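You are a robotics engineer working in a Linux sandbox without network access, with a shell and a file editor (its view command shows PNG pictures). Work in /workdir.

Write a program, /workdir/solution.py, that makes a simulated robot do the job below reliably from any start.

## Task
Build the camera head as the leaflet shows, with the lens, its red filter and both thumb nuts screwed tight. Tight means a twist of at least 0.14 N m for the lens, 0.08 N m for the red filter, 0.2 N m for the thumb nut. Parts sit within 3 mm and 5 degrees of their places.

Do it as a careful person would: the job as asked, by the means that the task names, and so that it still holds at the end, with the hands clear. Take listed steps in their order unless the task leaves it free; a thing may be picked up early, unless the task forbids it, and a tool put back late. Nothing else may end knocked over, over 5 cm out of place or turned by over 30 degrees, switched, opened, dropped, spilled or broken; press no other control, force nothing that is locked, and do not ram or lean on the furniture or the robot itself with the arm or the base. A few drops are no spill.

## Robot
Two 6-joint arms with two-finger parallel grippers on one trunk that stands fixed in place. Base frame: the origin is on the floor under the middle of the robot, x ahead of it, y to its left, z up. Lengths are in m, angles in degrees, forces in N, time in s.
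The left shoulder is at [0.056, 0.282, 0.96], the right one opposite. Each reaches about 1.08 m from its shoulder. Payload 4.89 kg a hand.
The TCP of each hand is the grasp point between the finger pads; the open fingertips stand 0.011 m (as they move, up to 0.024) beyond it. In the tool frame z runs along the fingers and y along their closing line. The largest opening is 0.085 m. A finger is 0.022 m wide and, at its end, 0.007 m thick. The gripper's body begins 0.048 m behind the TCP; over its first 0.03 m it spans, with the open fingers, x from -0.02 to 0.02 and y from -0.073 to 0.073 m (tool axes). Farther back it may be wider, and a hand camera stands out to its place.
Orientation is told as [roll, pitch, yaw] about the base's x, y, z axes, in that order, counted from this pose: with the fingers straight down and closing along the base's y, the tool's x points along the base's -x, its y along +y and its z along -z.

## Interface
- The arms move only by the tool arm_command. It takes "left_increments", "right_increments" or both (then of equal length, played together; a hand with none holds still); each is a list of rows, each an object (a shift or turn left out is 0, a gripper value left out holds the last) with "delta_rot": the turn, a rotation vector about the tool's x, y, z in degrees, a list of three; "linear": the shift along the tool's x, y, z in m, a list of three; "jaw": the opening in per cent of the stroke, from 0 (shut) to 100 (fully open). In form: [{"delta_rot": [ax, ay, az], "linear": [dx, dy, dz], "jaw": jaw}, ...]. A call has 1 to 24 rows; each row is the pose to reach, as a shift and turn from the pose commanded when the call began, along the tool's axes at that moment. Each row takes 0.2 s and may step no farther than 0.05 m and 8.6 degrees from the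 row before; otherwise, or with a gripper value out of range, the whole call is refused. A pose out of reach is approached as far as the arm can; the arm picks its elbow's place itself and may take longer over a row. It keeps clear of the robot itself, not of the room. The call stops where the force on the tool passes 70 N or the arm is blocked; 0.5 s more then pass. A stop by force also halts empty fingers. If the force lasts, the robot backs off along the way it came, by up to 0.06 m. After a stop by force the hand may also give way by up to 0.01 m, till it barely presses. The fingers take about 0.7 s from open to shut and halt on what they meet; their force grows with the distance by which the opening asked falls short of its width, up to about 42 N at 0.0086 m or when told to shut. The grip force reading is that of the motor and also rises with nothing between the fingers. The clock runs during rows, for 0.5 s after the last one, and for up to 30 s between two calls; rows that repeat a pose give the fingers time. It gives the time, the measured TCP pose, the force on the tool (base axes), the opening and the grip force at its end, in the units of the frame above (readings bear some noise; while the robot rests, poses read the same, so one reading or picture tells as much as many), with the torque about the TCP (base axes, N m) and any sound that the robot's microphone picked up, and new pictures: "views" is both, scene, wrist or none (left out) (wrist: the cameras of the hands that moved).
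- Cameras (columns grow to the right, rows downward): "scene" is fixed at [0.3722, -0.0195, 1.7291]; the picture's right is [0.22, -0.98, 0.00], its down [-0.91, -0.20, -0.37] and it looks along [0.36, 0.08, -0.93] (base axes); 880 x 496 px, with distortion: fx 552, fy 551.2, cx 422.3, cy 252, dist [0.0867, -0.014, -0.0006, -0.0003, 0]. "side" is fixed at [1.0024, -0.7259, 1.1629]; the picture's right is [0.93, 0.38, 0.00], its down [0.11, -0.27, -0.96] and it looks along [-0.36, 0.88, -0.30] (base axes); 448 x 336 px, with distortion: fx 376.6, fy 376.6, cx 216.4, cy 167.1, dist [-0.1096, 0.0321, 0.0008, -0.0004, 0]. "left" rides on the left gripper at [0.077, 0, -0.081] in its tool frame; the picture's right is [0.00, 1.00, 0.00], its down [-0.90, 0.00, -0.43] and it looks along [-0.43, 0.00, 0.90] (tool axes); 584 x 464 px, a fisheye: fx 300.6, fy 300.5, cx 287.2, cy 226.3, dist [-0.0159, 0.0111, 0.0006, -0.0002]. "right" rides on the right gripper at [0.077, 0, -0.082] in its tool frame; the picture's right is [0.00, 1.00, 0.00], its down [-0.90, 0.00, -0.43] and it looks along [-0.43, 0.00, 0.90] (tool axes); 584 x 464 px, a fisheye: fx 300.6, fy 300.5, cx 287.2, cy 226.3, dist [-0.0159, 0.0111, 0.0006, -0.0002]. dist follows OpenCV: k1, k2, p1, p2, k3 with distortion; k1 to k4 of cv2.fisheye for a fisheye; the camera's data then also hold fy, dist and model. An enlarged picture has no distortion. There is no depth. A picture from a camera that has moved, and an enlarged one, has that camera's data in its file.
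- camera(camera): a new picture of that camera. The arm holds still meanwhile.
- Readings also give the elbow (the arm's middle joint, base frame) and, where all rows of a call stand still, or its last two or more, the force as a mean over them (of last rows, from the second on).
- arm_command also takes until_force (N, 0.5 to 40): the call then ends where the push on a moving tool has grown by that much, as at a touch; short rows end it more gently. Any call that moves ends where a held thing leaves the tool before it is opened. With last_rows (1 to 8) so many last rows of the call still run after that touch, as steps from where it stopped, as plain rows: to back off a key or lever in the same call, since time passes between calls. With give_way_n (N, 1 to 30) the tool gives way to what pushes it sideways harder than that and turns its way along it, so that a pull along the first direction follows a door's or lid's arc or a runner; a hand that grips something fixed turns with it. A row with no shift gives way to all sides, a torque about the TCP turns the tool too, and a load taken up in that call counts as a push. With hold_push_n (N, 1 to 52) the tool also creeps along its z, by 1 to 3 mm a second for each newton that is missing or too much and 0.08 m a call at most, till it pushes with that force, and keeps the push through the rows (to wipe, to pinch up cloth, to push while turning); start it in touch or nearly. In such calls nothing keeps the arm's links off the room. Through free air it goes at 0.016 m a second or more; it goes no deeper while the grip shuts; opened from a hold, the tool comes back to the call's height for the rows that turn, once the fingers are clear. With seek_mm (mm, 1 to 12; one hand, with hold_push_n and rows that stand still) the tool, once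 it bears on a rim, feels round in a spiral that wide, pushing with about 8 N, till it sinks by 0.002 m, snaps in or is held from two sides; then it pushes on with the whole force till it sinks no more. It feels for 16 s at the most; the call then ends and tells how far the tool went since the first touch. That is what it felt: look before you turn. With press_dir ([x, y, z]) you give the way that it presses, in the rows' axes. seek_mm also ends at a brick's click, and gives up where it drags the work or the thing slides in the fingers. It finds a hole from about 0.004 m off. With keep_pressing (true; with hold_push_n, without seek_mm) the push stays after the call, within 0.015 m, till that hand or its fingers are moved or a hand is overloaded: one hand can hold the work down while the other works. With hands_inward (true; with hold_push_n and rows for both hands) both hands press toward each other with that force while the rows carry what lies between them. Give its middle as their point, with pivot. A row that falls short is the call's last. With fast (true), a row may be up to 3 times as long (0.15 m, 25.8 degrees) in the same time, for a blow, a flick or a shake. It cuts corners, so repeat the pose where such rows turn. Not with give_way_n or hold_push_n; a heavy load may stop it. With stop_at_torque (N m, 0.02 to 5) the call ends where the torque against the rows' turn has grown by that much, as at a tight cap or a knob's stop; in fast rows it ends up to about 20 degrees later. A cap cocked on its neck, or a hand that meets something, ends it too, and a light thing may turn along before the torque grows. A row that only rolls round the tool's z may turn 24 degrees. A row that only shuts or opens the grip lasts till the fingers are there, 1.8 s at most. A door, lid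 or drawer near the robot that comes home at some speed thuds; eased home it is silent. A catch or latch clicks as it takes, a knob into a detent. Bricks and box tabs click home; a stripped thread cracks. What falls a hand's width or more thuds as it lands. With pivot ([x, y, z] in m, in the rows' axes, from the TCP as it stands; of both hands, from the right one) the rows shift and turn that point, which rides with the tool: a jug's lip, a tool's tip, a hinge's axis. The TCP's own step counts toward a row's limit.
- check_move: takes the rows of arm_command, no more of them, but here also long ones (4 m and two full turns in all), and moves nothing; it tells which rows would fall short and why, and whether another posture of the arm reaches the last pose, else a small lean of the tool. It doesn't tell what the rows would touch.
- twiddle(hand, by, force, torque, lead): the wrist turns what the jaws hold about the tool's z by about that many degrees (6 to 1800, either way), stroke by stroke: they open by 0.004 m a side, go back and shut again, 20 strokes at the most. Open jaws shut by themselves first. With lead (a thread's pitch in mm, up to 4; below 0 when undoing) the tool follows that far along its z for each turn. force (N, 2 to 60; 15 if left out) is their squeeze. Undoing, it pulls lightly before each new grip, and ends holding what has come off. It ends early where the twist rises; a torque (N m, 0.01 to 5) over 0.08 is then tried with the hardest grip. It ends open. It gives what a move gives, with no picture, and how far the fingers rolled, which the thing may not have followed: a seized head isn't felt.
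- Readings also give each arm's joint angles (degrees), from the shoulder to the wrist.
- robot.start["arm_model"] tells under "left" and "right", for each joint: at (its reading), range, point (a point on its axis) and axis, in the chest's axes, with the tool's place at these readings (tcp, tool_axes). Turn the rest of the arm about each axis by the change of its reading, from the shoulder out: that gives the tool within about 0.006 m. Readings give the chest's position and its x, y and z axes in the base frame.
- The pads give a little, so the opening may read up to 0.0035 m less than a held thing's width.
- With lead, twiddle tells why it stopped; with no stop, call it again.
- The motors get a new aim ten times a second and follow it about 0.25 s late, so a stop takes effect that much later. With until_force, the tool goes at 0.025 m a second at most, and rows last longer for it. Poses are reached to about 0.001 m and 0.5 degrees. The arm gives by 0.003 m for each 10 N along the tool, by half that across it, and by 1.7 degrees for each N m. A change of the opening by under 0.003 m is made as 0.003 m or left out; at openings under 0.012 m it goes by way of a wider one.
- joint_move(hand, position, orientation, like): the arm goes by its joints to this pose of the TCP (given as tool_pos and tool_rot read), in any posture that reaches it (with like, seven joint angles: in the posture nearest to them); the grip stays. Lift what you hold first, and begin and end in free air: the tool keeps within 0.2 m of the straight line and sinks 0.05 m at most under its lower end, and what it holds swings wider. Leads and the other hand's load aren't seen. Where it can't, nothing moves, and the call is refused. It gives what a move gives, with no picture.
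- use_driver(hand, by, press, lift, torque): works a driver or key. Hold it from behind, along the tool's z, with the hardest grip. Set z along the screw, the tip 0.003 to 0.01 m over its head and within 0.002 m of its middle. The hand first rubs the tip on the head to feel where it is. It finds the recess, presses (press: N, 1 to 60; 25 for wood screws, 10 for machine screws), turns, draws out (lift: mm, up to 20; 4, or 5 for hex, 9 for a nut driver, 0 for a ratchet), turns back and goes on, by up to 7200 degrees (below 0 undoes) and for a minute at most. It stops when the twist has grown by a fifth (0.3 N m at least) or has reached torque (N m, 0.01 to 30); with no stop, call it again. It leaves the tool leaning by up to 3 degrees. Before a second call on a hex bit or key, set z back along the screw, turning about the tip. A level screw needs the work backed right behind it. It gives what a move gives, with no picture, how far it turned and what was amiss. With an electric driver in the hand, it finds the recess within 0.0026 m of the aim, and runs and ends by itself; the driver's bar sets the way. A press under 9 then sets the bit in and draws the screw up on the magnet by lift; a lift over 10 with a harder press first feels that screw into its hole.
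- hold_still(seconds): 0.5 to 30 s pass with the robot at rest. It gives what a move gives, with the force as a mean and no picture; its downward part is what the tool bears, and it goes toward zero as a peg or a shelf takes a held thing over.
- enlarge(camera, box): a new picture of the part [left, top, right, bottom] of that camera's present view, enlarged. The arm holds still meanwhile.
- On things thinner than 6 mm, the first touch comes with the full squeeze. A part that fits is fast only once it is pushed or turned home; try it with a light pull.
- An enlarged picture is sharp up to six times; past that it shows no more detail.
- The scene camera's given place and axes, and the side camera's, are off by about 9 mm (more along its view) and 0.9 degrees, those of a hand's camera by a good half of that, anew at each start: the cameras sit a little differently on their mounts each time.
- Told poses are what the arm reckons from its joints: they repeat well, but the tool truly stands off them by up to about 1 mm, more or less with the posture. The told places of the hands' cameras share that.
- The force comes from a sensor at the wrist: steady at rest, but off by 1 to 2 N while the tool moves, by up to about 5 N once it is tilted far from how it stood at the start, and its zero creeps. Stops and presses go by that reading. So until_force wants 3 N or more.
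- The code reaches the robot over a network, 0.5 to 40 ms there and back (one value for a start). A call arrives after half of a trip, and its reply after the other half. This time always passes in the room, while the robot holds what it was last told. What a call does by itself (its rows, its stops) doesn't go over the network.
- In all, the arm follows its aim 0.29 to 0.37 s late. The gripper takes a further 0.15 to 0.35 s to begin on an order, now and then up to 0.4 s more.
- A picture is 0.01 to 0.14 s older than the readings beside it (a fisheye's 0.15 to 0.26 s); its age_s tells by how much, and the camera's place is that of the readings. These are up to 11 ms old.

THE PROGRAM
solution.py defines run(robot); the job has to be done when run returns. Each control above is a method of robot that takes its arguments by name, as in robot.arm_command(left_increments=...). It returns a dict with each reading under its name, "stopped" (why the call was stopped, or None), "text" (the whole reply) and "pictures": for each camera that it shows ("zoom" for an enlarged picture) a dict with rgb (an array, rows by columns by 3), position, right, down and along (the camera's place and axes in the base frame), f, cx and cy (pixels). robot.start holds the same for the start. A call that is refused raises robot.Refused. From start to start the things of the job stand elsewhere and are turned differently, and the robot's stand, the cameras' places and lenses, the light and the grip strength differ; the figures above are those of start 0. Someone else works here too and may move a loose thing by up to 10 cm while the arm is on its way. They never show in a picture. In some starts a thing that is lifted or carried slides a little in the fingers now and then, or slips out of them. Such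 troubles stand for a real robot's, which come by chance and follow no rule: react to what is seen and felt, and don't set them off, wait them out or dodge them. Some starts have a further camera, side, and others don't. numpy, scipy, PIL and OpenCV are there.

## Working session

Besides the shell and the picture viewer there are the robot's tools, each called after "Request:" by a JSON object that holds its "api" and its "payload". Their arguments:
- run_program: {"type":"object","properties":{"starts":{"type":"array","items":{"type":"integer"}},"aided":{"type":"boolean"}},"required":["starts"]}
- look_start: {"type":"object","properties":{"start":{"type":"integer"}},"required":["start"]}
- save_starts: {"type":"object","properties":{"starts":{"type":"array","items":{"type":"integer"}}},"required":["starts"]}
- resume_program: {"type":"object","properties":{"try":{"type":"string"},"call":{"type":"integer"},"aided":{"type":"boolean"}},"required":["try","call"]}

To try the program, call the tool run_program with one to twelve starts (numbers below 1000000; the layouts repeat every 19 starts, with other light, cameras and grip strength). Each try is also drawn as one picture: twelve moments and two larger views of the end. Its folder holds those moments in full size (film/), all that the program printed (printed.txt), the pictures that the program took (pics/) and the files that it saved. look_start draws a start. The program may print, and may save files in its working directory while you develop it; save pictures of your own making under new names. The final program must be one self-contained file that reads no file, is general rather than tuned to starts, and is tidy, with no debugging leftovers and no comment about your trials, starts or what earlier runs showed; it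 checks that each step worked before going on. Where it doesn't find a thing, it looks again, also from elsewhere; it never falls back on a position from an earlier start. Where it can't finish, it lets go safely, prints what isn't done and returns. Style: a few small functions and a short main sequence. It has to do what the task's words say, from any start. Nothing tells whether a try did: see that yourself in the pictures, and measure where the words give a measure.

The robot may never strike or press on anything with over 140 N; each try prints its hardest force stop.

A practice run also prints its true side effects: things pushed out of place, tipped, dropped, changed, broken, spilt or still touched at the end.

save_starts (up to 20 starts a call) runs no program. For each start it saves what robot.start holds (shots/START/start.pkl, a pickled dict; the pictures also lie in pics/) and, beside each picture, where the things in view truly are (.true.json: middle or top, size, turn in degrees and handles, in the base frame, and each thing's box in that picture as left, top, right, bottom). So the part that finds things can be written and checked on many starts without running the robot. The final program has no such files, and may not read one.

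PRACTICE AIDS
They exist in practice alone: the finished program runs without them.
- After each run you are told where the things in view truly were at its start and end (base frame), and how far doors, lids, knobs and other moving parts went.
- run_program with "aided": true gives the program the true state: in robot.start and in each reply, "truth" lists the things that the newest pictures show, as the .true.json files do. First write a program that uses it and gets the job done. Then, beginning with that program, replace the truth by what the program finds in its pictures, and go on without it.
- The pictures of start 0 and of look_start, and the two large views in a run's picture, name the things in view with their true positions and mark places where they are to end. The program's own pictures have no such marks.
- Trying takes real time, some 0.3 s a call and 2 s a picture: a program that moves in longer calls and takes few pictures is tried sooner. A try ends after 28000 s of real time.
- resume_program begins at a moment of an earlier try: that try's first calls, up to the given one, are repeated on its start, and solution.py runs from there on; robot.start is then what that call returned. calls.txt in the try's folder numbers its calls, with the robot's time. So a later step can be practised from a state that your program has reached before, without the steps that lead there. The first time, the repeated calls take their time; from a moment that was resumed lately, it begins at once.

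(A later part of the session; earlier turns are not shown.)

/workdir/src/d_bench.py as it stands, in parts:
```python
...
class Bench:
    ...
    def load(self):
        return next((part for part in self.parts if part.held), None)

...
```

Request:
{"api": "run_program", "payload": {"starts": [117,118,119,120,121,122,123,124,125,126,127,128]}}

```text
start 117: the program ran to its end; ended at 1639 s after 552 calls; force stops 0; side effects: none; picture: runs/044_start117/film.png
truly, at the start (base frame, m): camera body middle [0.741, -0.115, 0.806], turned -45.0 degrees; ring light middle [0.629, -0.249, 0.759], turned 95.0 degrees; spacer middle [0.652, 0.036, 0.793], turned -45.0 degrees; spacer middle [0.602, 0.085, 0.793], turned -45.0 degrees; lens middle [0.834, -0.194, 0.768], turned 134.0 degrees; red filter middle [0.739, 0.058, 0.753], turned -147.0 degrees; thumb nut middle [0.968, -0.287, 0.757], turned -137.0 degrees; thumb nut middle [0.798, -0.31, 0.757], turned 105.0 degrees; camera kit board middle [0.71, -0.147, 0.754], turned -45.0 degrees; leaflet middle [0.999, 0.035, 0.873], turned -37.0 degrees
truly, at the end (base frame, m): camera body middle [0.74, -0.113, 0.806], turned -50.0 degrees; ring light middle [0.741, -0.113, 0.845], turned 130.0 degrees; spacer middle [0.779, -0.159, 0.805], turned -34.0 degrees; spacer middle [0.701, -0.068, 0.805], turned -34.0 degrees; lens middle [0.74, -0.113, 0.826], turned -101.0 degrees; red filter middle [0.74, -0.113, 0.851], turned -140.0 degrees; thumb nut middle [0.779, -0.159, 0.861], turned -116.0 degrees; thumb nut middle [0.701, -0.068, 0.861], turned 123.0 degrees
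install: the lens has been moved
The camera head is built.

start 118: the program ran to its end; ended at 1857 s after 922 calls; force stops 0; side effects: head nut1 on the floor; picture: runs/044_start118/film.png
truly, at the start (base frame, m): camera body middle [0.723, 0.024, 0.806], turned -45.0 degrees; ring light middle [0.88, 0.052, 0.756], turned 158.0 degrees; spacer middle [0.634, 0.176, 0.793], turned -45.0 degrees; spacer middle [0.584, 0.225, 0.793], turned -45.0 degrees; lens middle [0.634, -0.153, 0.768], turned -128.0 degrees; red filter middle [0.726, 0.174, 0.756], turned 83.0 degrees; thumb nut middle [0.832, -0.303, 0.757], turned 88.0 degrees; thumb nut middle [0.715, -0.244, 0.757], turned -130.0 degrees; camera kit board middle [0.691, -0.008, 0.754], turned -45.0 degrees
truly, at the end (base frame, m): camera body middle [0.722, 0.025, 0.806], turned -45.0 degrees; ring light middle [0.722, 0.025, 0.845], turned 135.0 degrees; spacer middle [0.765, -0.018, 0.805], turned -31.0 degrees; spacer middle [0.679, 0.066, 0.805], turned -39.0 degrees; lens middle [0.722, 0.025, 0.826], turned -134.0 degrees; red filter middle [0.722, 0.025, 0.851], turned 100.0 degrees; thumb nut middle [0.832, -0.303, 0.757], turned 88.0 degrees; thumb nut middle [0.654, -0.297, 0.007], turned 109.0 degrees
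install: it slipped out of the fingers
install: the thumb nut is nowhere to be seen
install: the grip on the thumb nut missed
install: the thumb nut is nowhere to be seen
install: the thumb nut is nowhere to be seen
install: the thumb nut is nowhere to be seen
install: the thumb nut is nowhere to be seen
install: the thumb nut is nowhere to be seen
Not fitted: thumb nut, thumb nut

start 119: the program ran to its end; ended at 1508 s after 494 calls; force stops 0; side effects: none; picture: runs/044_start119/film.png
truly, at the start (base frame, m): camera body middle [0.751, -0.032, 0.806], turned -53.0 degrees; ring light middle [0.915, -0.143, 0.759], turned -127.0 degrees; spacer middle [0.684, 0.131, 0.793], turned -53.0 degrees; spacer middle [0.642, 0.187, 0.793], turned -53.0 degrees; lens middle [0.73, 0.093, 0.768], turned -138.0 degrees; red filter middle [0.647, 0.11, 0.756], turned -133.0 degrees; thumb nut middle [0.651, 0.047, 0.757], turned 129.0 degrees; thumb nut middle [0.753, -0.174, 0.757], turned 18.0 degrees; camera kit board middle [0.715, -0.059, 0.754], turned -53.0 degrees
truly, at the end (base frame, m): camera body middle [0.75, -0.032, 0.806], turned -54.0 degrees; ring light middle [0.75, -0.032, 0.845], turned 126.0 degrees; spacer middle [0.785, -0.08, 0.805], turned -47.0 degrees; spacer middle [0.715, 0.016, 0.805], turned -57.0 degrees; lens middle [0.75, -0.032, 0.826], turned -127.0 degrees; red filter middle [0.75, -0.032, 0.851], turned -148.0 degrees; thumb nut middle [0.715, 0.016, 0.861], turned 121.0 degrees; thumb nut middle [0.785, -0.08, 0.861], turned 25.0 degrees
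The camera head is built.

start 120: the program ran to its end; ended at 1523 s after 499 calls; force stops 0; side effects: none; picture: runs/044_start120/film.png
truly, at the start (base frame, m): camera body middle [0.494, -0.381, 0.806], turned -89.0 degrees; ring light middle [0.55, -0.615, 0.759], turned 69.0 degrees; spacer middle [0.537, -0.21, 0.793], turned -89.0 degrees; spacer middle [0.536, -0.14, 0.793], turned -89.0 degrees; lens middle [0.336, -0.483, 0.768], turned -109.0 degrees; red filter middle [0.504, -0.06, 0.751], turned -39.0 degrees; thumb nut middle [0.333, -0.298, 0.757], turned 74.0 degrees; thumb nut middle [0.323, -0.683, 0.757], turned 126.0 degrees; camera kit board middle [0.449, -0.382, 0.754], turned -89.0 degrees
truly, at the end (base frame, m): camera body middle [0.492, -0.381, 0.806], turned -89.0 degrees; ring light middle [0.491, -0.38, 0.845], turned 91.0 degrees; spacer middle [0.492, -0.44, 0.805], turned -101.0 degrees; spacer middle [0.49, -0.321, 0.805], turned -106.0 degrees; lens middle [0.492, -0.381, 0.826], turned 118.0 degrees; red filter middle [0.492, -0.381, 0.851], turned -115.0 degrees; thumb nut middle [0.493, -0.441, 0.861], turned 52.0 degrees; thumb nut middle [0.49, -0.321, 0.861], turned 177.0 degrees; camera kit board middle [0.449, -0.382, 0.754], turned -89.0 degrees
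install: the red filter has slid in the fingers
The camera head is built.

start 121: the program ran to its end; ended at 1418 s after 424 calls; force stops 0; side effects: none; picture: runs/044_start121/film.png
truly, at the start (base frame, m): camera body middle [0.721, -0.023, 0.806], turned -48.0 degrees; ring light middle [0.89, -0.136, 0.759], turned 77.0 degrees; spacer middle [0.642, 0.134, 0.793], turned -48.0 degrees; spacer middle [0.595, 0.186, 0.793], turned -48.0 degrees; lens middle [0.505, -0.001, 0.768], turned -158.0 degrees; red filter middle [0.76, 0.087, 0.756], turned 8.0 degrees; thumb nut middle [0.611, -0.191, 0.757], turned -119.0 degrees; thumb nut middle [0.738, -0.218, 0.757], turned 177.0 degrees; camera kit board middle [0.687, -0.053, 0.754], turned -48.0 degrees; leaflet middle [0.963, 0.189, 0.873], turned -50.0 degrees
truly, at the end (base frame, m): camera body middle [0.72, -0.024, 0.806], turned -48.0 degrees; ring light middle [0.72, -0.024, 0.845], turned -48.0 degrees; spacer middle [0.759, -0.069, 0.805], turned -36.0 degrees; spacer middle [0.679, 0.02, 0.805], turned -46.0 degrees; lens middle [0.72, -0.024, 0.826], turned -129.0 degrees; red filter middle [0.72, -0.024, 0.851], turned 32.0 degrees; thumb nut middle [0.68, 0.021, 0.861], turned -108.0 degrees; thumb nut middle [0.76, -0.069, 0.861], turned -172.0 degrees
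The camera head is built.

start 122: the program ran to its end; ended at 1450 s after 449 calls; force stops 0; side effects: none; picture: runs/044_start122/film.png
truly, at the start (base frame, m): camera body middle [0.659, -0.024, 0.806], turned -42.0 degrees; ring light middle [0.785, -0.205, 0.759], turned 143.0 degrees; spacer middle [0.563, 0.123, 0.793], turned -42.0 degrees; spacer middle [0.511, 0.17, 0.793], turned -42.0 degrees; lens middle [0.671, 0.238, 0.758], turned -164.0 degrees; red filter middle [0.366, 0.073, 0.756], turned -55.0 degrees; thumb nut middle [0.783, -0.337, 0.757], turned -79.0 degrees; thumb nut middle [0.524, -0.13, 0.757], turned 160.0 degrees; camera kit board middle [0.628, -0.058, 0.754], turned -42.0 degrees
truly, at the end (base frame, m): camera body middle [0.656, -0.027, 0.806], turned -43.0 degrees; ring light middle [0.656, -0.027, 0.845], turned 137.0 degrees; spacer middle [0.7, -0.068, 0.805], turned -35.0 degrees; spacer middle [0.612, 0.014, 0.805], turned -35.0 degrees; lens middle [0.656, -0.027, 0.826], turned -59.0 degrees; red filter middle [0.656, -0.027, 0.851], turned -51.0 degrees; thumb nut middle [0.613, 0.014, 0.861], turned -51.0 degrees; thumb nut middle [0.7, -0.068, 0.861], turned 167.0 degrees
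The camera head is built.

start 123: the program ran to its end; ended at 1545 s after 488 calls; force stops 0; side effects: none; picture: runs/044_start123/film.png
truly, at the start (base frame, m): camera body middle [0.724, 0.052, 0.806], turned -47.0 degrees; ring light middle [0.913, -0.091, 0.759], turned 5.0 degrees; spacer middle [0.641, 0.207, 0.793], turned -47.0 degrees; spacer middle [0.594, 0.258, 0.793], turned -47.0 degrees; lens middle [0.552, 0.335, 0.764], turned 140.0 degrees; red filter middle [0.567, 0.084, 0.756], turned -47.0 degrees; thumb nut middle [0.515, -0.021, 0.757], turned 107.0 degrees; thumb nut middle [0.822, -0.279, 0.757], turned 36.0 degrees; leaflet middle [0.835, 0.29, 0.873], turned -45.0 degrees; camera kit board middle [0.691, 0.021, 0.754], turned -47.0 degrees
truly, at the end (base frame, m): camera body middle [0.723, 0.051, 0.806], turned -48.0 degrees; ring light middle [0.723, 0.051, 0.845], turned -48.0 degrees; spacer middle [0.763, 0.007, 0.805], turned -44.0 degrees; spacer middle [0.682, 0.096, 0.805], turned -45.0 degrees; lens middle [0.723, 0.051, 0.826], turned -54.0 degrees; red filter middle [0.723, 0.051, 0.851], turned -37.0 degrees; thumb nut middle [0.683, 0.096, 0.861], turned 97.0 degrees; thumb nut middle [0.763, 0.006, 0.861], turned 58.0 degrees
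The camera head is built.

start 124: the program ran to its end; ended at 1570 s after 515 calls; force stops 0; side effects: none; picture: runs/044_start124/film.png
truly, at the start (base frame, m): camera body middle [0.653, 0.068, 0.806], turned -53.0 degrees; ring light middle [0.849, -0.143, 0.759], turned 19.0 degrees; spacer middle [0.587, 0.231, 0.793], turned -53.0 degrees; spacer middle [0.544, 0.286, 0.793], turned -53.0 degrees; lens middle [0.658, -0.125, 0.768], turned 168.0 degrees; red filter middle [0.456, 0.08, 0.756], turned -29.0 degrees; thumb nut middle [0.811, 0.038, 0.757], turned 155.0 degrees; thumb nut middle [0.742, -0.238, 0.757], turned -69.0 degrees; camera kit board middle [0.618, 0.041, 0.754], turned -53.0 degrees
truly, at the end (base frame, m): camera body middle [0.652, 0.067, 0.806], turned -53.0 degrees; ring light middle [0.652, 0.067, 0.845], turned -53.0 degrees; spacer middle [0.688, 0.019, 0.805], turned -56.0 degrees; spacer middle [0.616, 0.115, 0.805], turned -64.0 degrees; lens middle [0.652, 0.067, 0.826], turned -139.0 degrees; red filter middle [0.652, 0.067, 0.851], turned -30.0 degrees; thumb nut middle [0.688, 0.02, 0.861], turned 152.0 degrees; thumb nut middle [0.616, 0.115, 0.861], turned -65.0 degrees
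install: it slipped out of the fingers
install: it slipped out of the fingers
install: it slipped out of the fingers
The camera head is built.

start 125: the program ran to its end; ended at 1449 s after 438 calls; force stops 0; side effects: none; picture: runs/044_start125/film.png
truly, at the start (base frame, m): camera body middle [0.654, -0.027, 0.806], turned -43.0 degrees; ring light middle [0.791, -0.32, 0.759], turned -102.0 degrees; spacer middle [0.561, 0.123, 0.793], turned -43.0 degrees; spacer middle [0.51, 0.171, 0.793], turned -43.0 degrees; lens middle [0.699, 0.085, 0.768], turned 52.0 degrees; red filter middle [0.577, 0.076, 0.756], turned -129.0 degrees; thumb nut middle [0.505, -0.099, 0.757], turned 50.0 degrees; thumb nut middle [0.593, -0.24, 0.757], turned 98.0 degrees; camera kit board middle [0.623, -0.059, 0.754], turned -43.0 degrees
truly, at the end (base frame, m): camera body middle [0.652, -0.027, 0.806], turned -44.0 degrees; ring light middle [0.652, -0.027, 0.845], turned 136.0 degrees; spacer middle [0.695, -0.069, 0.805], turned -36.0 degrees; spacer middle [0.608, 0.014, 0.805], turned -36.0 degrees; lens middle [0.652, -0.027, 0.826], turned -68.0 degrees; red filter middle [0.652, -0.027, 0.851], turned -142.0 degrees; thumb nut middle [0.695, -0.069, 0.861], turned 57.0 degrees; thumb nut middle [0.609, 0.014, 0.861], turned 122.0 degrees
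The camera head is built.

start 126: the program ran to its end; ended at 1425 s after 437 calls; force stops 0; side effects: none; picture: runs/044_start126/film.png
truly, at the start (base frame, m): camera body middle [0.71, -0.02, 0.806], turned -45.0 degrees; ring light middle [0.817, -0.326, 0.759], turned -131.0 degrees; spacer middle [0.62, 0.132, 0.793], turned -45.0 degrees; spacer middle [0.57, 0.181, 0.793], turned -45.0 degrees; lens middle [0.522, -0.005, 0.768], turned -16.0 degrees; red filter middle [0.596, -0.154, 0.756], turned -38.0 degrees; thumb nut middle [0.76, -0.168, 0.757], turned 90.0 degrees; thumb nut middle [0.724, -0.21, 0.757], turned -9.0 degrees; leaflet middle [0.851, 0.242, 0.873], turned -43.0 degrees; camera kit board middle [0.679, -0.052, 0.754], turned -45.0 degrees
truly, at the end (base frame, m): camera body middle [0.709, -0.02, 0.806], turned -46.0 degrees; ring light middle [0.71, -0.02, 0.845], turned 134.0 degrees; spacer middle [0.752, -0.063, 0.805], turned -29.0 degrees; spacer middle [0.668, 0.023, 0.805], turned -40.0 degrees; lens middle [0.709, -0.02, 0.826], turned 65.0 degrees; red filter middle [0.709, -0.02, 0.851], turned -1.0 degrees; thumb nut middle [0.752, -0.063, 0.861], turned 103.0 degrees; thumb nut middle [0.667, 0.023, 0.861], turned 3.0 degrees
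The camera head is built.

start 127: the program ran to its end; ended at 1494 s after 462 calls; force stops 0; side effects: none; picture: runs/044_start127/film.png
truly, at the start (base frame, m): camera body middle [0.642, 0.051, 0.806], turned -47.0 degrees; ring light middle [0.636, -0.147, 0.759], turned 23.0 degrees; spacer middle [0.56, 0.207, 0.793], turned -47.0 degrees; spacer middle [0.512, 0.258, 0.793], turned -47.0 degrees; lens middle [0.385, 0.036, 0.768], turned -81.0 degrees; red filter middle [0.501, -0.032, 0.756], turned 99.0 degrees; thumb nut middle [0.7, 0.098, 0.757], turned 115.0 degrees; thumb nut middle [0.549, -0.068, 0.757], turned 102.0 degrees; leaflet middle [0.811, 0.298, 0.873], turned -39.0 degrees; camera kit board middle [0.609, 0.021, 0.754], turned -47.0 degrees
truly, at the end (base frame, m): camera body middle [0.641, 0.05, 0.806], turned -48.0 degrees; ring light middle [0.642, 0.05, 0.845], turned -48.0 degrees; spacer middle [0.681, 0.005, 0.805], turned -43.0 degrees; spacer middle [0.601, 0.094, 0.805], turned -56.0 degrees; lens middle [0.641, 0.05, 0.826], turned -125.0 degrees; red filter middle [0.641, 0.05, 0.851], turned 112.0 degrees; thumb nut middle [0.681, 0.005, 0.861], turned 148.0 degrees; thumb nut middle [0.601, 0.094, 0.861], turned 102.0 degrees
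The camera head is built.

start 128: the program ran to its end; ended at 1620 s after 509 calls; force stops 0; side effects: none; picture: runs/044_start128/film.png
truly, at the start (base frame, m): camera body middle [0.772, 0.061, 0.806], turned -49.0 degrees; ring light middle [0.992, -0.007, 0.758], turned -151.0 degrees; spacer middle [0.694, 0.218, 0.793], turned -49.0 degrees; spacer middle [0.647, 0.271, 0.793], turned -49.0 degrees; lens middle [0.567, 0.18, 0.768], turned 161.0 degrees; red filter middle [0.529, 0.038, 0.756], turned 95.0 degrees; thumb nut middle [0.776, -0.121, 0.757], turned -179.0 degrees; thumb nut middle [0.692, -0.092, 0.757], turned 146.0 degrees; camera kit board middle [0.738, 0.031, 0.754], turned -49.0 degrees; leaflet middle [0.927, 0.353, 0.873], turned -51.0 degrees
truly, at the end (base frame, m): camera body middle [0.772, 0.061, 0.806], turned -50.0 degrees; ring light middle [0.773, 0.061, 0.845], turned -50.0 degrees; spacer middle [0.811, 0.015, 0.805], turned -48.0 degrees; spacer middle [0.732, 0.107, 0.805], turned -34.0 degrees; lens middle [0.772, 0.061, 0.826], turned -52.0 degrees; red filter middle [0.772, 0.061, 0.851], turned 108.0 degrees; thumb nut middle [0.81, 0.015, 0.861], turned -175.0 degrees; thumb nut middle [0.733, 0.107, 0.861], turned 145.0 degrees
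install: it slipped out of the fingers
The camera head is built.
```

View /workdir/runs/044_start118/film.png

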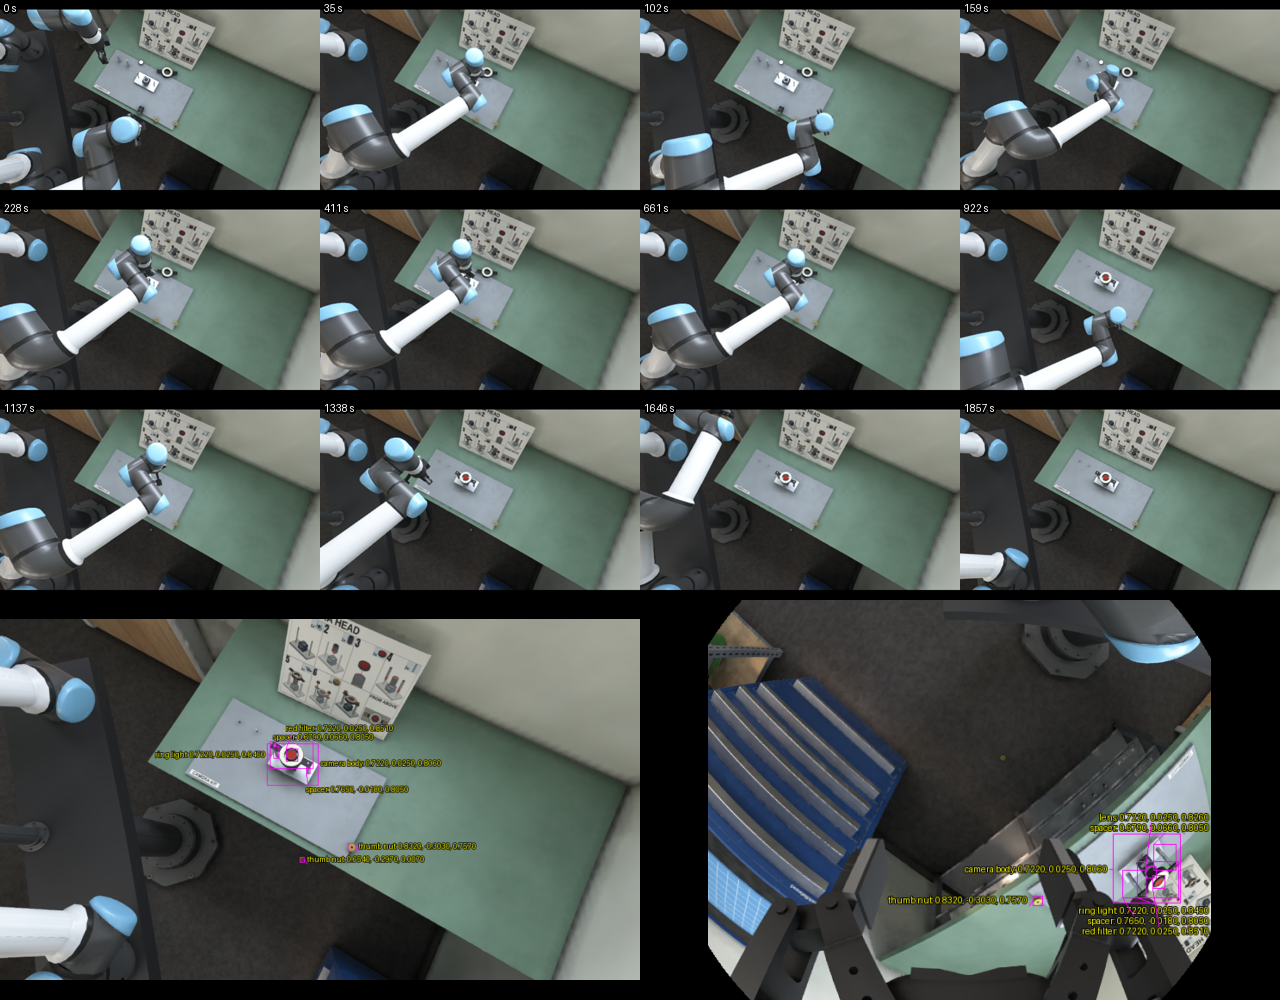

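```bash
cd /workdir && ls runs/044_start118 runs/044_start118/film && wc -l runs/044_start118/calls.txt && sed -n 330,440p runs/044_start118/calls.txt | cut -c1-220
```

```text
runs/044_start118:
calls.txt
film
film.png
pics
printed.txt
solution.py

runs/044_start118/film:
00_0s.png
01_35s.png
02_102s.png
03_159s.png
04_228s.png
05_411s.png
06_661s.png
07_922s.png
08_1137s.png
09_1338s.png
10_1646s.png
11_1857s.png
922 runs/044_start118/calls.txt
330 860.4 s arm_command
331 862.1 s arm_command
332 863.6 s arm_command
333 865.1 s arm_command
334 866.5 s arm_command
335 866.6 s enlarge
336 875.0 s arm_command
337 875.0 s enlarge
338 882.6 s arm_command
339 884.7 s arm_command
340 888.6 s arm_command
341 888.6 s enlarge
342 892.4 s enlarge
343 892.5 s enlarge
344 892.7 s enlarge
345 897.2 s arm_command
346 897.3 s enlarge
347 901.0 s arm_command
348 901.0 s enlarge
349 904.0 s arm_command
350 907.7 s arm_command
351 907.7 s enlarge
352 909.4 s arm_command
353 910.9 s arm_command
354 912.4 s arm_command
355 913.9 s arm_command
356 915.3 s arm_command
357 917.0 s arm_command
358 918.7 s arm_command
359 920.0 s arm_command
360 922.2 s arm_command
361 924.2 s arm_command
362 925.7 s hold_still
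363 927.0 s arm_command
364 928.7 s arm_command
365 930.6 s arm_command
366 930.6 s enlarge
367 934.3 s arm_command
368 934.3 s enlarge
369 943.9 s arm_command
370 943.9 s enlarge
371 946.4 s arm_command
372 946.5 s enlarge
373 949.2 s arm_command
374 949.2 s enlarge
375 951.9 s arm_command
376 952.0 s enlarge
377 954.7 s arm_command
378 954.7 s enlarge
379 957.2 s arm_command
380 957.3 s enlarge
381 959.8 s arm_command
382 959.8 s enlarge
383 962.3 s arm_command
384 962.4 s enlarge
385 964.9 s arm_command
386 964.9 s enlarge
387 968.1 s arm_command
388 968.1 s enlarge
389 971.0 s arm_command
390 971.1 s enlarge
391 974.2 s arm_command
392 974.2 s enlarge
393 977.3 s arm_command
394 977.4 s enlarge
395 980.3 s arm_command
396 980.3 s enlarge
397 983.2 s arm_command
398 983.3 s enlarge
399 986.4 s arm_command
400 986.4 s enlarge
401 989.1 s arm_command
402 989.2 s enlarge
403 995.6 s arm_command
404 996.9 s arm_command
405 996.9 s enlarge
406 1000.6 s arm_command
407 1000.6 s enlarge
408 1010.1 s arm_command
409 1010.1 s enlarge
410 1013.8 s arm_command
411 1013.9 s enlarge
412 1022.8 s arm_command
413 1022.9 s enlarge
414 1025.6 s arm_command
415 1025.6 s enlarge
416 1028.3 s arm_command
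417 1028.3 s enlarge
418 1031.1 s arm_command
419 1031.1 s enlarge
420 1033.6 s arm_command
421 1033.6 s enlarge
422 1036.2 s arm_command
423 1036.2 s enlarge
424 1038.7 s arm_command
425 1038.8 s enlarge
426 1041.3 s arm_command
427 1041.3 s enlarge
428 1044.5 s arm_command
429 1044.5 s enlarge
430 1047.4 s arm_command
431 1047.4 s enlarge
432 1050.6 s arm_command
433 1050.6 s enlarge
434 1053.7 s arm_command
435 1053.8 s enlarge
436 1056.7 s arm_command
437 1056.7 s enlarge
438 1059.6 s arm_command
439 1059.7 s enlarge
440 1062.8 s arm_command
```

View /workdir/runs/044_start124/film.png

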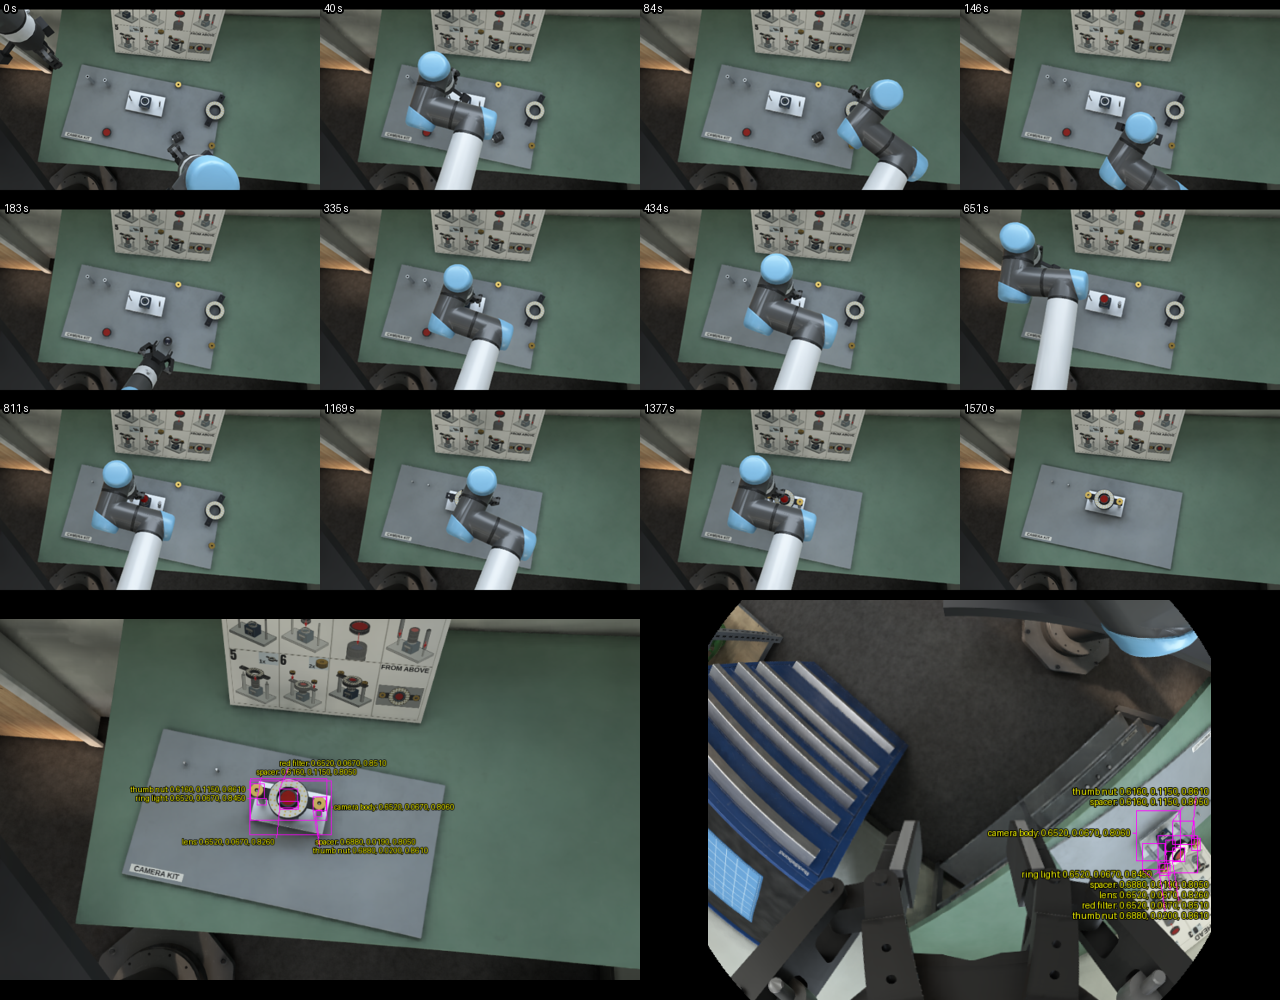

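```bash
cd /workdir && ls runs/044_start118/pics | wc -l && ls runs/044_start118/pics | sed -n 1,12p; cat dev/hook.py | head -80; ls dev
```

```text
758
000_left.json
000_left.png
000_right.json
000_right.png
000_scene.json
000_scene.png
000_side.json
000_side.png
007_zoom.json
007_zoom.png
010_zoom.json
010_zoom.png


import pickle, sys, time
np.set_printoptions(suppress=True, linewidth=200, precision=2)
VIEWS = []; CALLS = [0]; LOG = open('log.txt', 'w'); CLOCK = [0.0]
def log(*a): print(*a, file=LOG, flush=True)
def text(pose): return f"{pose.p*1000} axis {np.degrees(pose.axis)} yaw {heading(pose.R[:,0]):.2f}"
def _names(skip=2, n=4):
    f = sys._getframe(skip); names = []
    while f and len(names) < n:
        if not f.f_code.co_name.startswith(('_', '<')) and f.f_code.co_name not in ('command', 'play'): names.append(f.f_code.co_name)
        f = f.f_back
    return names
class Spy:
    def __init__(s, robot, start=None): s.robot, s.start, s.Refused = robot, start or robot.start, robot.Refused
    def __getattr__(s, name):
        def _call(**k):
            r = getattr(s.robot, name)(**k); CALLS[0] += 1
            side = 'left' if 'left_increments' in k or k.get('hand') == 'left' else 'right'
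            o = {a: b for a, b in k.items() if not a.endswith('increments') and a != 'hand'}
            if name == 'enlarge':
                if 'truth' in r: s.truth = r['truth']
                return r
            CLOCK[0] = r.get('clock', 0)
            extra = {a: r[a] for a in r if not a.startswith(('right', 'left', 'chest', 'stopped')) and a not in ('clock', 'text', 'pictures', 'stopped', 'truth')}
            log(f"#{CALLS[0]} t{r.get('clock')} {'<'.join(_names(2,3))} {o or ''} p{np.array(r[side+'_tool_pos'])*1000} r{r[side+'_tool_rot']} F{r[side+'_wrist_force']} M{r[side+'_moment']} w{r[side+'_gripper_width']*1000:.1f} g{r[side+'_gripper_force']:.0f}", (r['stopped'] or '')[:150].replace('stopped in ','').replace(' (right hand)','').replace('the commanded pose','cp').replace('the force on the tool changed by as much as was asked','TOUCH'), extra or '')
            if k.get('seek_mm'): log('   TEXT', [l for l in r['text'].split('\n') if not l.startswith(('right', 'left', 'clock', 'chest'))])
            return r
        return _call
_look = Hand.look
def _logged(self, point, radius):
    v = _look(self, point, radius)
    VIEWS.append(dict(by=_names(2), call=CALLS[0], point=point, radius=radius, f=v.f, centre=v.centre, carrier=tuple(v.carrier), mount=tuple(v.mount), opening=self.opening))
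    pickle.dump(VIEWS, open('views.pkl', 'wb')); log(f"#{CALLS[0]} view {len(VIEWS)-1}", '<'.join(_names(2,3)))
    return v
Hand.look = _logged
def state(b): return dict(board=tuple(b.board), body=tuple(b.body), leaflet=tuple(b.leaflet), mount=tuple(b.hand.mount), side=b.hand.side, call=CALLS[0],
    done=next(n for n in range(8) if len(BODY.solids) + sum(len(s.shape.solids) for s in SEATS[:n]) == len(b.head.solids)),
    parts=[(p.shape.name, p.pose and tuple(p.pose), p.held and tuple(p.held)) for p in b.parts])
STATES = {}
def mark(b, what):
    STATES[CALLS[0]] = state(b); pickle.dump(STATES, open('states.pkl', 'wb')); log(f'== {what} at call {CALLS[0]} cpu {time.process_time():.0f}')
def revive(robot, folder, call, now=None):
    st = pickle.load(open(f'/workdir/runs/{folder}/states.pkl', 'rb'))[call]; CALLS[0] = now or call
    start = pickle.load(open(f'/workdir/runs/{folder}/start.pkl', 'rb')); pickle.dump(start, open('start.pkl', 'wb'))
    b = Bench(Spy(robot, start))
    if st['side'] != 'right': b.hand, b.idle = b.idle, b.hand
    b.board, b.body, b.leaflet, b.hand.mount = (Pose(*st[k]) for k in ('board', 'body', 'leaflet', 'mount'))
    shapes = {s.shape.name: s.shape for s in SEATS}
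    for name, pose, held in st['parts']:
        b.parts.append(Part(shapes[name], pose and Pose(*pose))); b.parts[-1].held = held and Pose(*held)
    for s in SEATS[:st['done']]: b.head = b.head.joined(s.shape, s.place)
    b.to_do = SEATS[st['done']:]
    b.hand.rest(); return b, st['done']
def _wrap(name, show):
    inner = globals()[name]
    def _outer(*a, **k):
        r = inner(*a, **k); show(r, *a); return r
    _outer.__name__ = name
    globals()[name] = _outer
def _rel(b, pose): return text(b.body.inverse() @ pose)
def _truth(b, name):
    return [(t['centre'], t['tilt'], t['yaw']) for t in b.robot.__dict__.get('truth', []) if t['name'] == name]
_wrap('find_bench', lambda r, b: log('   bench', b.hand.side, text(b.board), text(b.body), text(b.leaflet)))
_wrap('resect', lambda r, body, mount, sightings, lee: log('   resect', len(sightings), r[2], text(r[0]), np.r_[(CAMERA_MOUNT.inverse() @ r[1]).p*1000, turn_of((CAMERA_MOUNT.inverse() @ r[1]).R)] if lee[6] else ''))
_wrap('survey', lambda r, b: (log('   survey', [(p.shape.name, p.pose and (p.middle*1000).round().tolist()) for p in b.parts]), mark(b, 'surveyed')))
_wrap('agreement', lambda r, shape, *a: log(f'      agree {shape.name} {r:.2f}') if _names(3,1) not in (['best_fit'], ['best']) else None)
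_wrap('best_fit', lambda r, shape, *a: log(f'      best {shape.name} {r[0]:.2f}', text(r[1])))
_wrap('measure', lambda r, b, p: log('   measure', p.shape.name, r > .47, p.middle*1000, f'tilt {angle(p.pose.axis, Z):.1f}', _truth(b, p.shape.name)))
_wrap('choose_grip', lambda g, b, p: log('   grip', g.straight, f'open {g.opening*1000:.0f} lean {angle(g.tool.axis,-Z):.0f}', text(g.tool.inverse() @ g.pose)))
_wrap('pick', lambda r, b, p, g: (log('   picked', text(p.held)), mark(b, 'picked')))
_wrap('regard', lambda r, b, p: log('   held', text(p.held), f'slid {r*1000:.2f}'))
_wrap('sight_body', lambda r, b, h: log(f'   body moved {r*1000:.2f}', _truth(b, 'camera body')))
_wrap('present', lambda r, b, p, s: mark(b, 'presented'))
_wrap('insert', lambda r, b, p, s: (log('   inserted', _rel(b, b.hand.tool @ p.held)), mark(b, 'inserted')))
_wrap('confirm', lambda r, b, s: log('   confirmed', text(b.body @ upright(s.place)), _truth(b, s.shape.name)))
_wrap('install', lambda r, b, s: (mark(b, 'installed ' + s.shape.name), print('done', s.shape.name, CLOCK[0])))
_recover = recover
def recover(b):
    if b.body: mark(b, 'recover')
base.py
cal.pkl
cal0.py
cal1.py
dims.py
ed.py
exp1.py
exp10.py
exp11.py
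exp12.py
exp13.py
exp14.py
exp15.py
exp16.py
exp17.py
exp18.py
exp19.py
exp2.py
exp20.py
exp21.py
exp22.py
exp23.py
exp24.py
exp3.py
exp4.py
exp5.py
exp6.py
exp7.py
exp8.py
exp9.py
exp_common.py
exp_common2.py
hook.py
lg.sh
lg2.sh
m0.png
m1.png
m2.png
mk.sh
mont.py
off.py
sheet.py
sheet2.py
solution_033.py
solution_044.py
src_027
src_040
t1.py
t10.py
t11.py
t12.py
t13.py
t14.py
t15.py
t16.py
t17.py
t18.py
t19.py
t2.py
t20.py
t21.py
t22.py
t23.py
t24.py
t25.py
t26.py
t27.py
t28.py
t29.py
t3.py
t30.py
t31.py
t32.py
t33.py
t34.py
t35.py
t36.py
t37.py
t38.py
t39.py
t4.py
t40.py
t41.py
t5.py
t6.py
t7.py
t8.py
t9.py
truth.pkl
v.png
v2.png
vis0.py
```

```bash
cd /workdir && ls runs/044_start118/pics | grep json | awk -F_ '$1>=340 && $1<=420' | tr '\n' ' '; python - <<'E'
import json,glob
import numpy as np
for n in (346,348,351,366,368,370):
    for f in glob.glob(f'runs/044_start118/pics/{n:03d}_*.json'):
        d=json.load(open(f)); print(n,{k:np.round(d[k],3).tolist() for k in ('position','along') if k in d})
E
grep -n "" runs/044_start118/calls.txt | awk '{print $0}' | grep -v "arm_command\|enlarge" | tail -22; cat dev/mont.py
```

```text
340_zoom.json 351_zoom.json 353_zoom.json 356_zoom.json 369_zoom.json 370_zoom.json 371_zoom.json 372_zoom.json 379_zoom.json 382_zoom.json 386_zoom.json 387_zoom.json 388_zoom.json 389_zoom.json 391_zoom.json 393_zoom.json 396_zoom.json 412_zoom.json 414_zoom.json 416_zoom.json 418_zoom.json 420_zoom.json 351 {'position': [0.44, -0.009, 0.947], 'along': [0.503, 0.289, -0.815]}
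370 {'position': [0.669, -0.032, 0.986], 'along': [0.302, 0.308, -0.902]}
125:125 276.4 s twiddle
132:132 316.5 s twiddle
137:137 354.0 s twiddle
142:142 390.0 s twiddle
144:144 404.6 s twiddle
181:181 493.5 s twiddle
183:183 525.7 s twiddle
188:188 561.5 s twiddle
190:190 576.5 s twiddle
362:362 925.7 s hold_still
448:448 1080.0 s hold_still
538:538 1230.5 s hold_still
619:619 1365.1 s hold_still
694:694 1484.8 s hold_still
769:769 1605.6 s hold_still
844:844 1727.0 s hold_still
919:919 1848.8 s hold_still
import sys,cv2,numpy as np
out,cols,size=sys.argv[1],int(sys.argv[2]),int(sys.argv[3])
ims=[]
for f in sys.argv[4:]:
    im=cv2.imread(f); h,w=im.shape[:2]; sc=size/w
    im=cv2.resize(im,(size,int(h*sc)),interpolation=cv2.INTER_AREA if sc<1 else cv2.INTER_CUBIC)
    cv2.putText(im,f.split('/')[-1][:-4],(3,14),0,0.5,(0,0,255),1); ims.append(im)
rows=[]
for i in range(0,len(ims),cols):
    r=ims[i:i+cols]; H=max(x.shape[0] for x in r); c=np.zeros((H,size*cols,3),np.uint8)
    for j,x in enumerate(r): c[:x.shape[0],j*size:(j+1)*size]=x
    rows.append(c)
cv2.imwrite(out,np.vstack(rows))
```

```bash
cd /workdir && P=runs/044_start118/pics; sed -n 438,452p runs/044_start118/calls.txt | tr '\n' ';'; ls $P | grep png | awk -F_ '$1>=470 && $1<=500' | tr '\n' ' '; python - <<'E'
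import json,glob
import numpy as np
for n in list(range(389,416))+list(range(478,496)):
    for f in glob.glob(f'runs/044_start118/pics/{n:03d}_*.json'):
        d=json.load(open(f)); p=np.array(d['position']); a=np.array(d['along']); print(n,p.round(3),a.round(2),(p+a*(0.757-p[2])/a[2]).round(3))
E
```

```text
438 1059.6 s arm_command;439 1059.7 s enlarge;440 1062.8 s arm_command;441 1062.8 s enlarge;442 1065.5 s arm_command;443 1065.6 s enlarge;444 1069.5 s arm_command;445 1069.5 s enlarge;446 1073.2 s arm_command;447 1073.2 s enlarge;448 1080.0 s hold_still;449 1081.3 s arm_command;450 1082.9 s arm_command;451 1087.0 s arm_command;452 1087.1 s enlarge;471_zoom.png 473_zoom.png 475_zoom.png 477_zoom.png 479_zoom.png 481_zoom.png 483_zoom.png 485_zoom.png 487_zoom.png 489_zoom.png 491_zoom.png 493_zoom.png 495_zoom.png 389 [ 0.668 -0.031  1.001] [ 0.31  0.31 -0.9 ] [0.751 0.052 0.757]
391 [ 0.646 -0.245  0.947] [ 0.58 -0.   -0.81] [ 0.782 -0.246  0.757]
393 [ 0.697 -0.311  0.947] [ 0.15  0.56 -0.82] [ 0.731 -0.181  0.757]
396 [ 0.638 -0.244  0.904] [ 0.43  0.   -0.9 ] [ 0.708 -0.244  0.757]
412 [ 0.652 -0.219  0.945] [ 0.58 -0.   -0.82] [ 0.786 -0.22   0.757]
414 [ 0.703 -0.284  0.944] [ 0.15  0.56 -0.81] [ 0.738 -0.156  0.757]
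479 [ 0.652 -0.198  1.094] [ 0.43 -0.01 -0.9 ] [ 0.813 -0.2    0.757]
481 [ 0.447 -0.019  1.093] [ 0.37  0.21 -0.9 ] [0.586 0.061 0.757]
483 [0.257 0.17  1.095] [ 0.21  0.37 -0.9 ] [0.336 0.311 0.757]
485 [0.443 0.317 1.052] [ 0.35  0.62 -0.7 ] [0.591 0.576 0.757]
487 [0.59  0.168 1.054] [ 0.62  0.35 -0.7 ] [0.851 0.318 0.757]
489 [ 7.860e-01 -1.000e-03  1.053e+00] [ 0.69  0.18 -0.7 ] [1.077 0.076 0.757]
491 [ 0.899 -0.167  0.975] [ 0.91 -0.   -0.42] [ 1.375 -0.169  0.757]
493 [ 0.698 -0.037  1.048] [ 0.57  0.15 -0.81] [0.901 0.016 0.757]
495 [ 0.766 -0.087  1.05 ] [-0.    0.58 -0.82] [0.765 0.12  0.757]
```

```bash
cd /workdir && P=runs/044_start118/pics; sed -n 510,540p runs/044_start118/calls.txt | tr '\n' ';'; python - <<'E'
import json,glob
import numpy as np
for n in list(range(545,590)):
    for f in glob.glob(f'runs/044_start118/pics/{n:03d}_*.json'):
        d=json.load(open(f)); p=np.array(d['position']); a=np.array(d['along']); print(n,p.round(3),a.round(2),(p+a*(0.757-p[2])/a[2]).round(3))
E
python dev/mont.py dev/m0.png 4 380 $P/391_zoom.png $P/396_zoom.png $P/412_zoom.png $P/416_zoom.png $(ls $P/*.png | awk -F/ '{n=$NF+0; if (n>=562 && n<=584) print}' | tail -4)
```

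```text
510 1177.1 s enlarge;511 1180.0 s arm_command;512 1180.0 s enlarge;513 1183.0 s arm_command;514 1183.0 s enlarge;515 1186.1 s arm_command;516 1186.1 s enlarge;517 1188.8 s arm_command;518 1188.9 s enlarge;519 1193.0 s arm_command;520 1193.0 s enlarge;521 1196.7 s arm_command;522 1196.8 s enlarge;523 1205.8 s arm_command;524 1209.9 s arm_command;525 1209.9 s enlarge;526 1211.7 s arm_command;527 1213.1 s arm_command;528 1214.6 s arm_command;529 1216.1 s arm_command;530 1217.6 s arm_command;531 1219.2 s arm_command;532 1220.7 s arm_command;533 1222.2 s arm_command;534 1223.7 s arm_command;535 1225.2 s arm_command;536 1227.1 s arm_command;537 1229.0 s arm_command;538 1230.5 s hold_still;539 1231.8 s arm_command;540 1233.7 s arm_command;546 [0.498 0.225 1.079] [ 0.41  0.41 -0.81] [0.662 0.387 0.757]
548 [0.622 0.108 1.078] [ 0.5   0.29 -0.81] [0.82  0.223 0.757]
550 [ 0.75  -0.004  1.078] [ 0.57  0.15 -0.81] [0.974 0.054 0.757]
552 [ 0.84  -0.159  1.053] [ 0.68  0.18 -0.71] [ 1.126 -0.084  0.757]
554 [ 0.809 -0.38   1.078] [ 0.56 -0.15 -0.81] [ 1.029 -0.441  0.757]
556 [ 0.65  -0.201  1.094] [ 0.43  0.   -0.9 ] [ 0.811 -0.2    0.757]
558 [ 0.447 -0.018  1.093] [ 0.37  0.21 -0.91] [0.584 0.059 0.757]
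560 [0.257 0.171 1.094] [ 0.22  0.37 -0.9 ] [0.337 0.31  0.757]
562 [0.442 0.316 1.053] [ 0.36  0.62 -0.7 ] [0.592 0.575 0.757]
564 [0.591 0.169 1.053] [ 0.62  0.35 -0.7 ] [0.85  0.318 0.757]
566 [ 7.860e-01 -1.000e-03  1.052e+00] [ 0.69  0.18 -0.7 ] [1.076 0.075 0.757]
568 [ 0.9   -0.167  0.975] [ 0.91  0.   -0.41] [ 1.379 -0.165  0.757]
570 [ 0.699 -0.036  1.048] [ 0.56  0.15 -0.81] [0.901 0.016 0.757]
572 [ 0.766 -0.088  1.05 ] [-0.    0.58 -0.82] [0.765 0.12  0.757]
576 [ 0.688 -0.17   0.895] [ 0.38  0.88 -0.3 ] [0.859 0.227 0.757]
```

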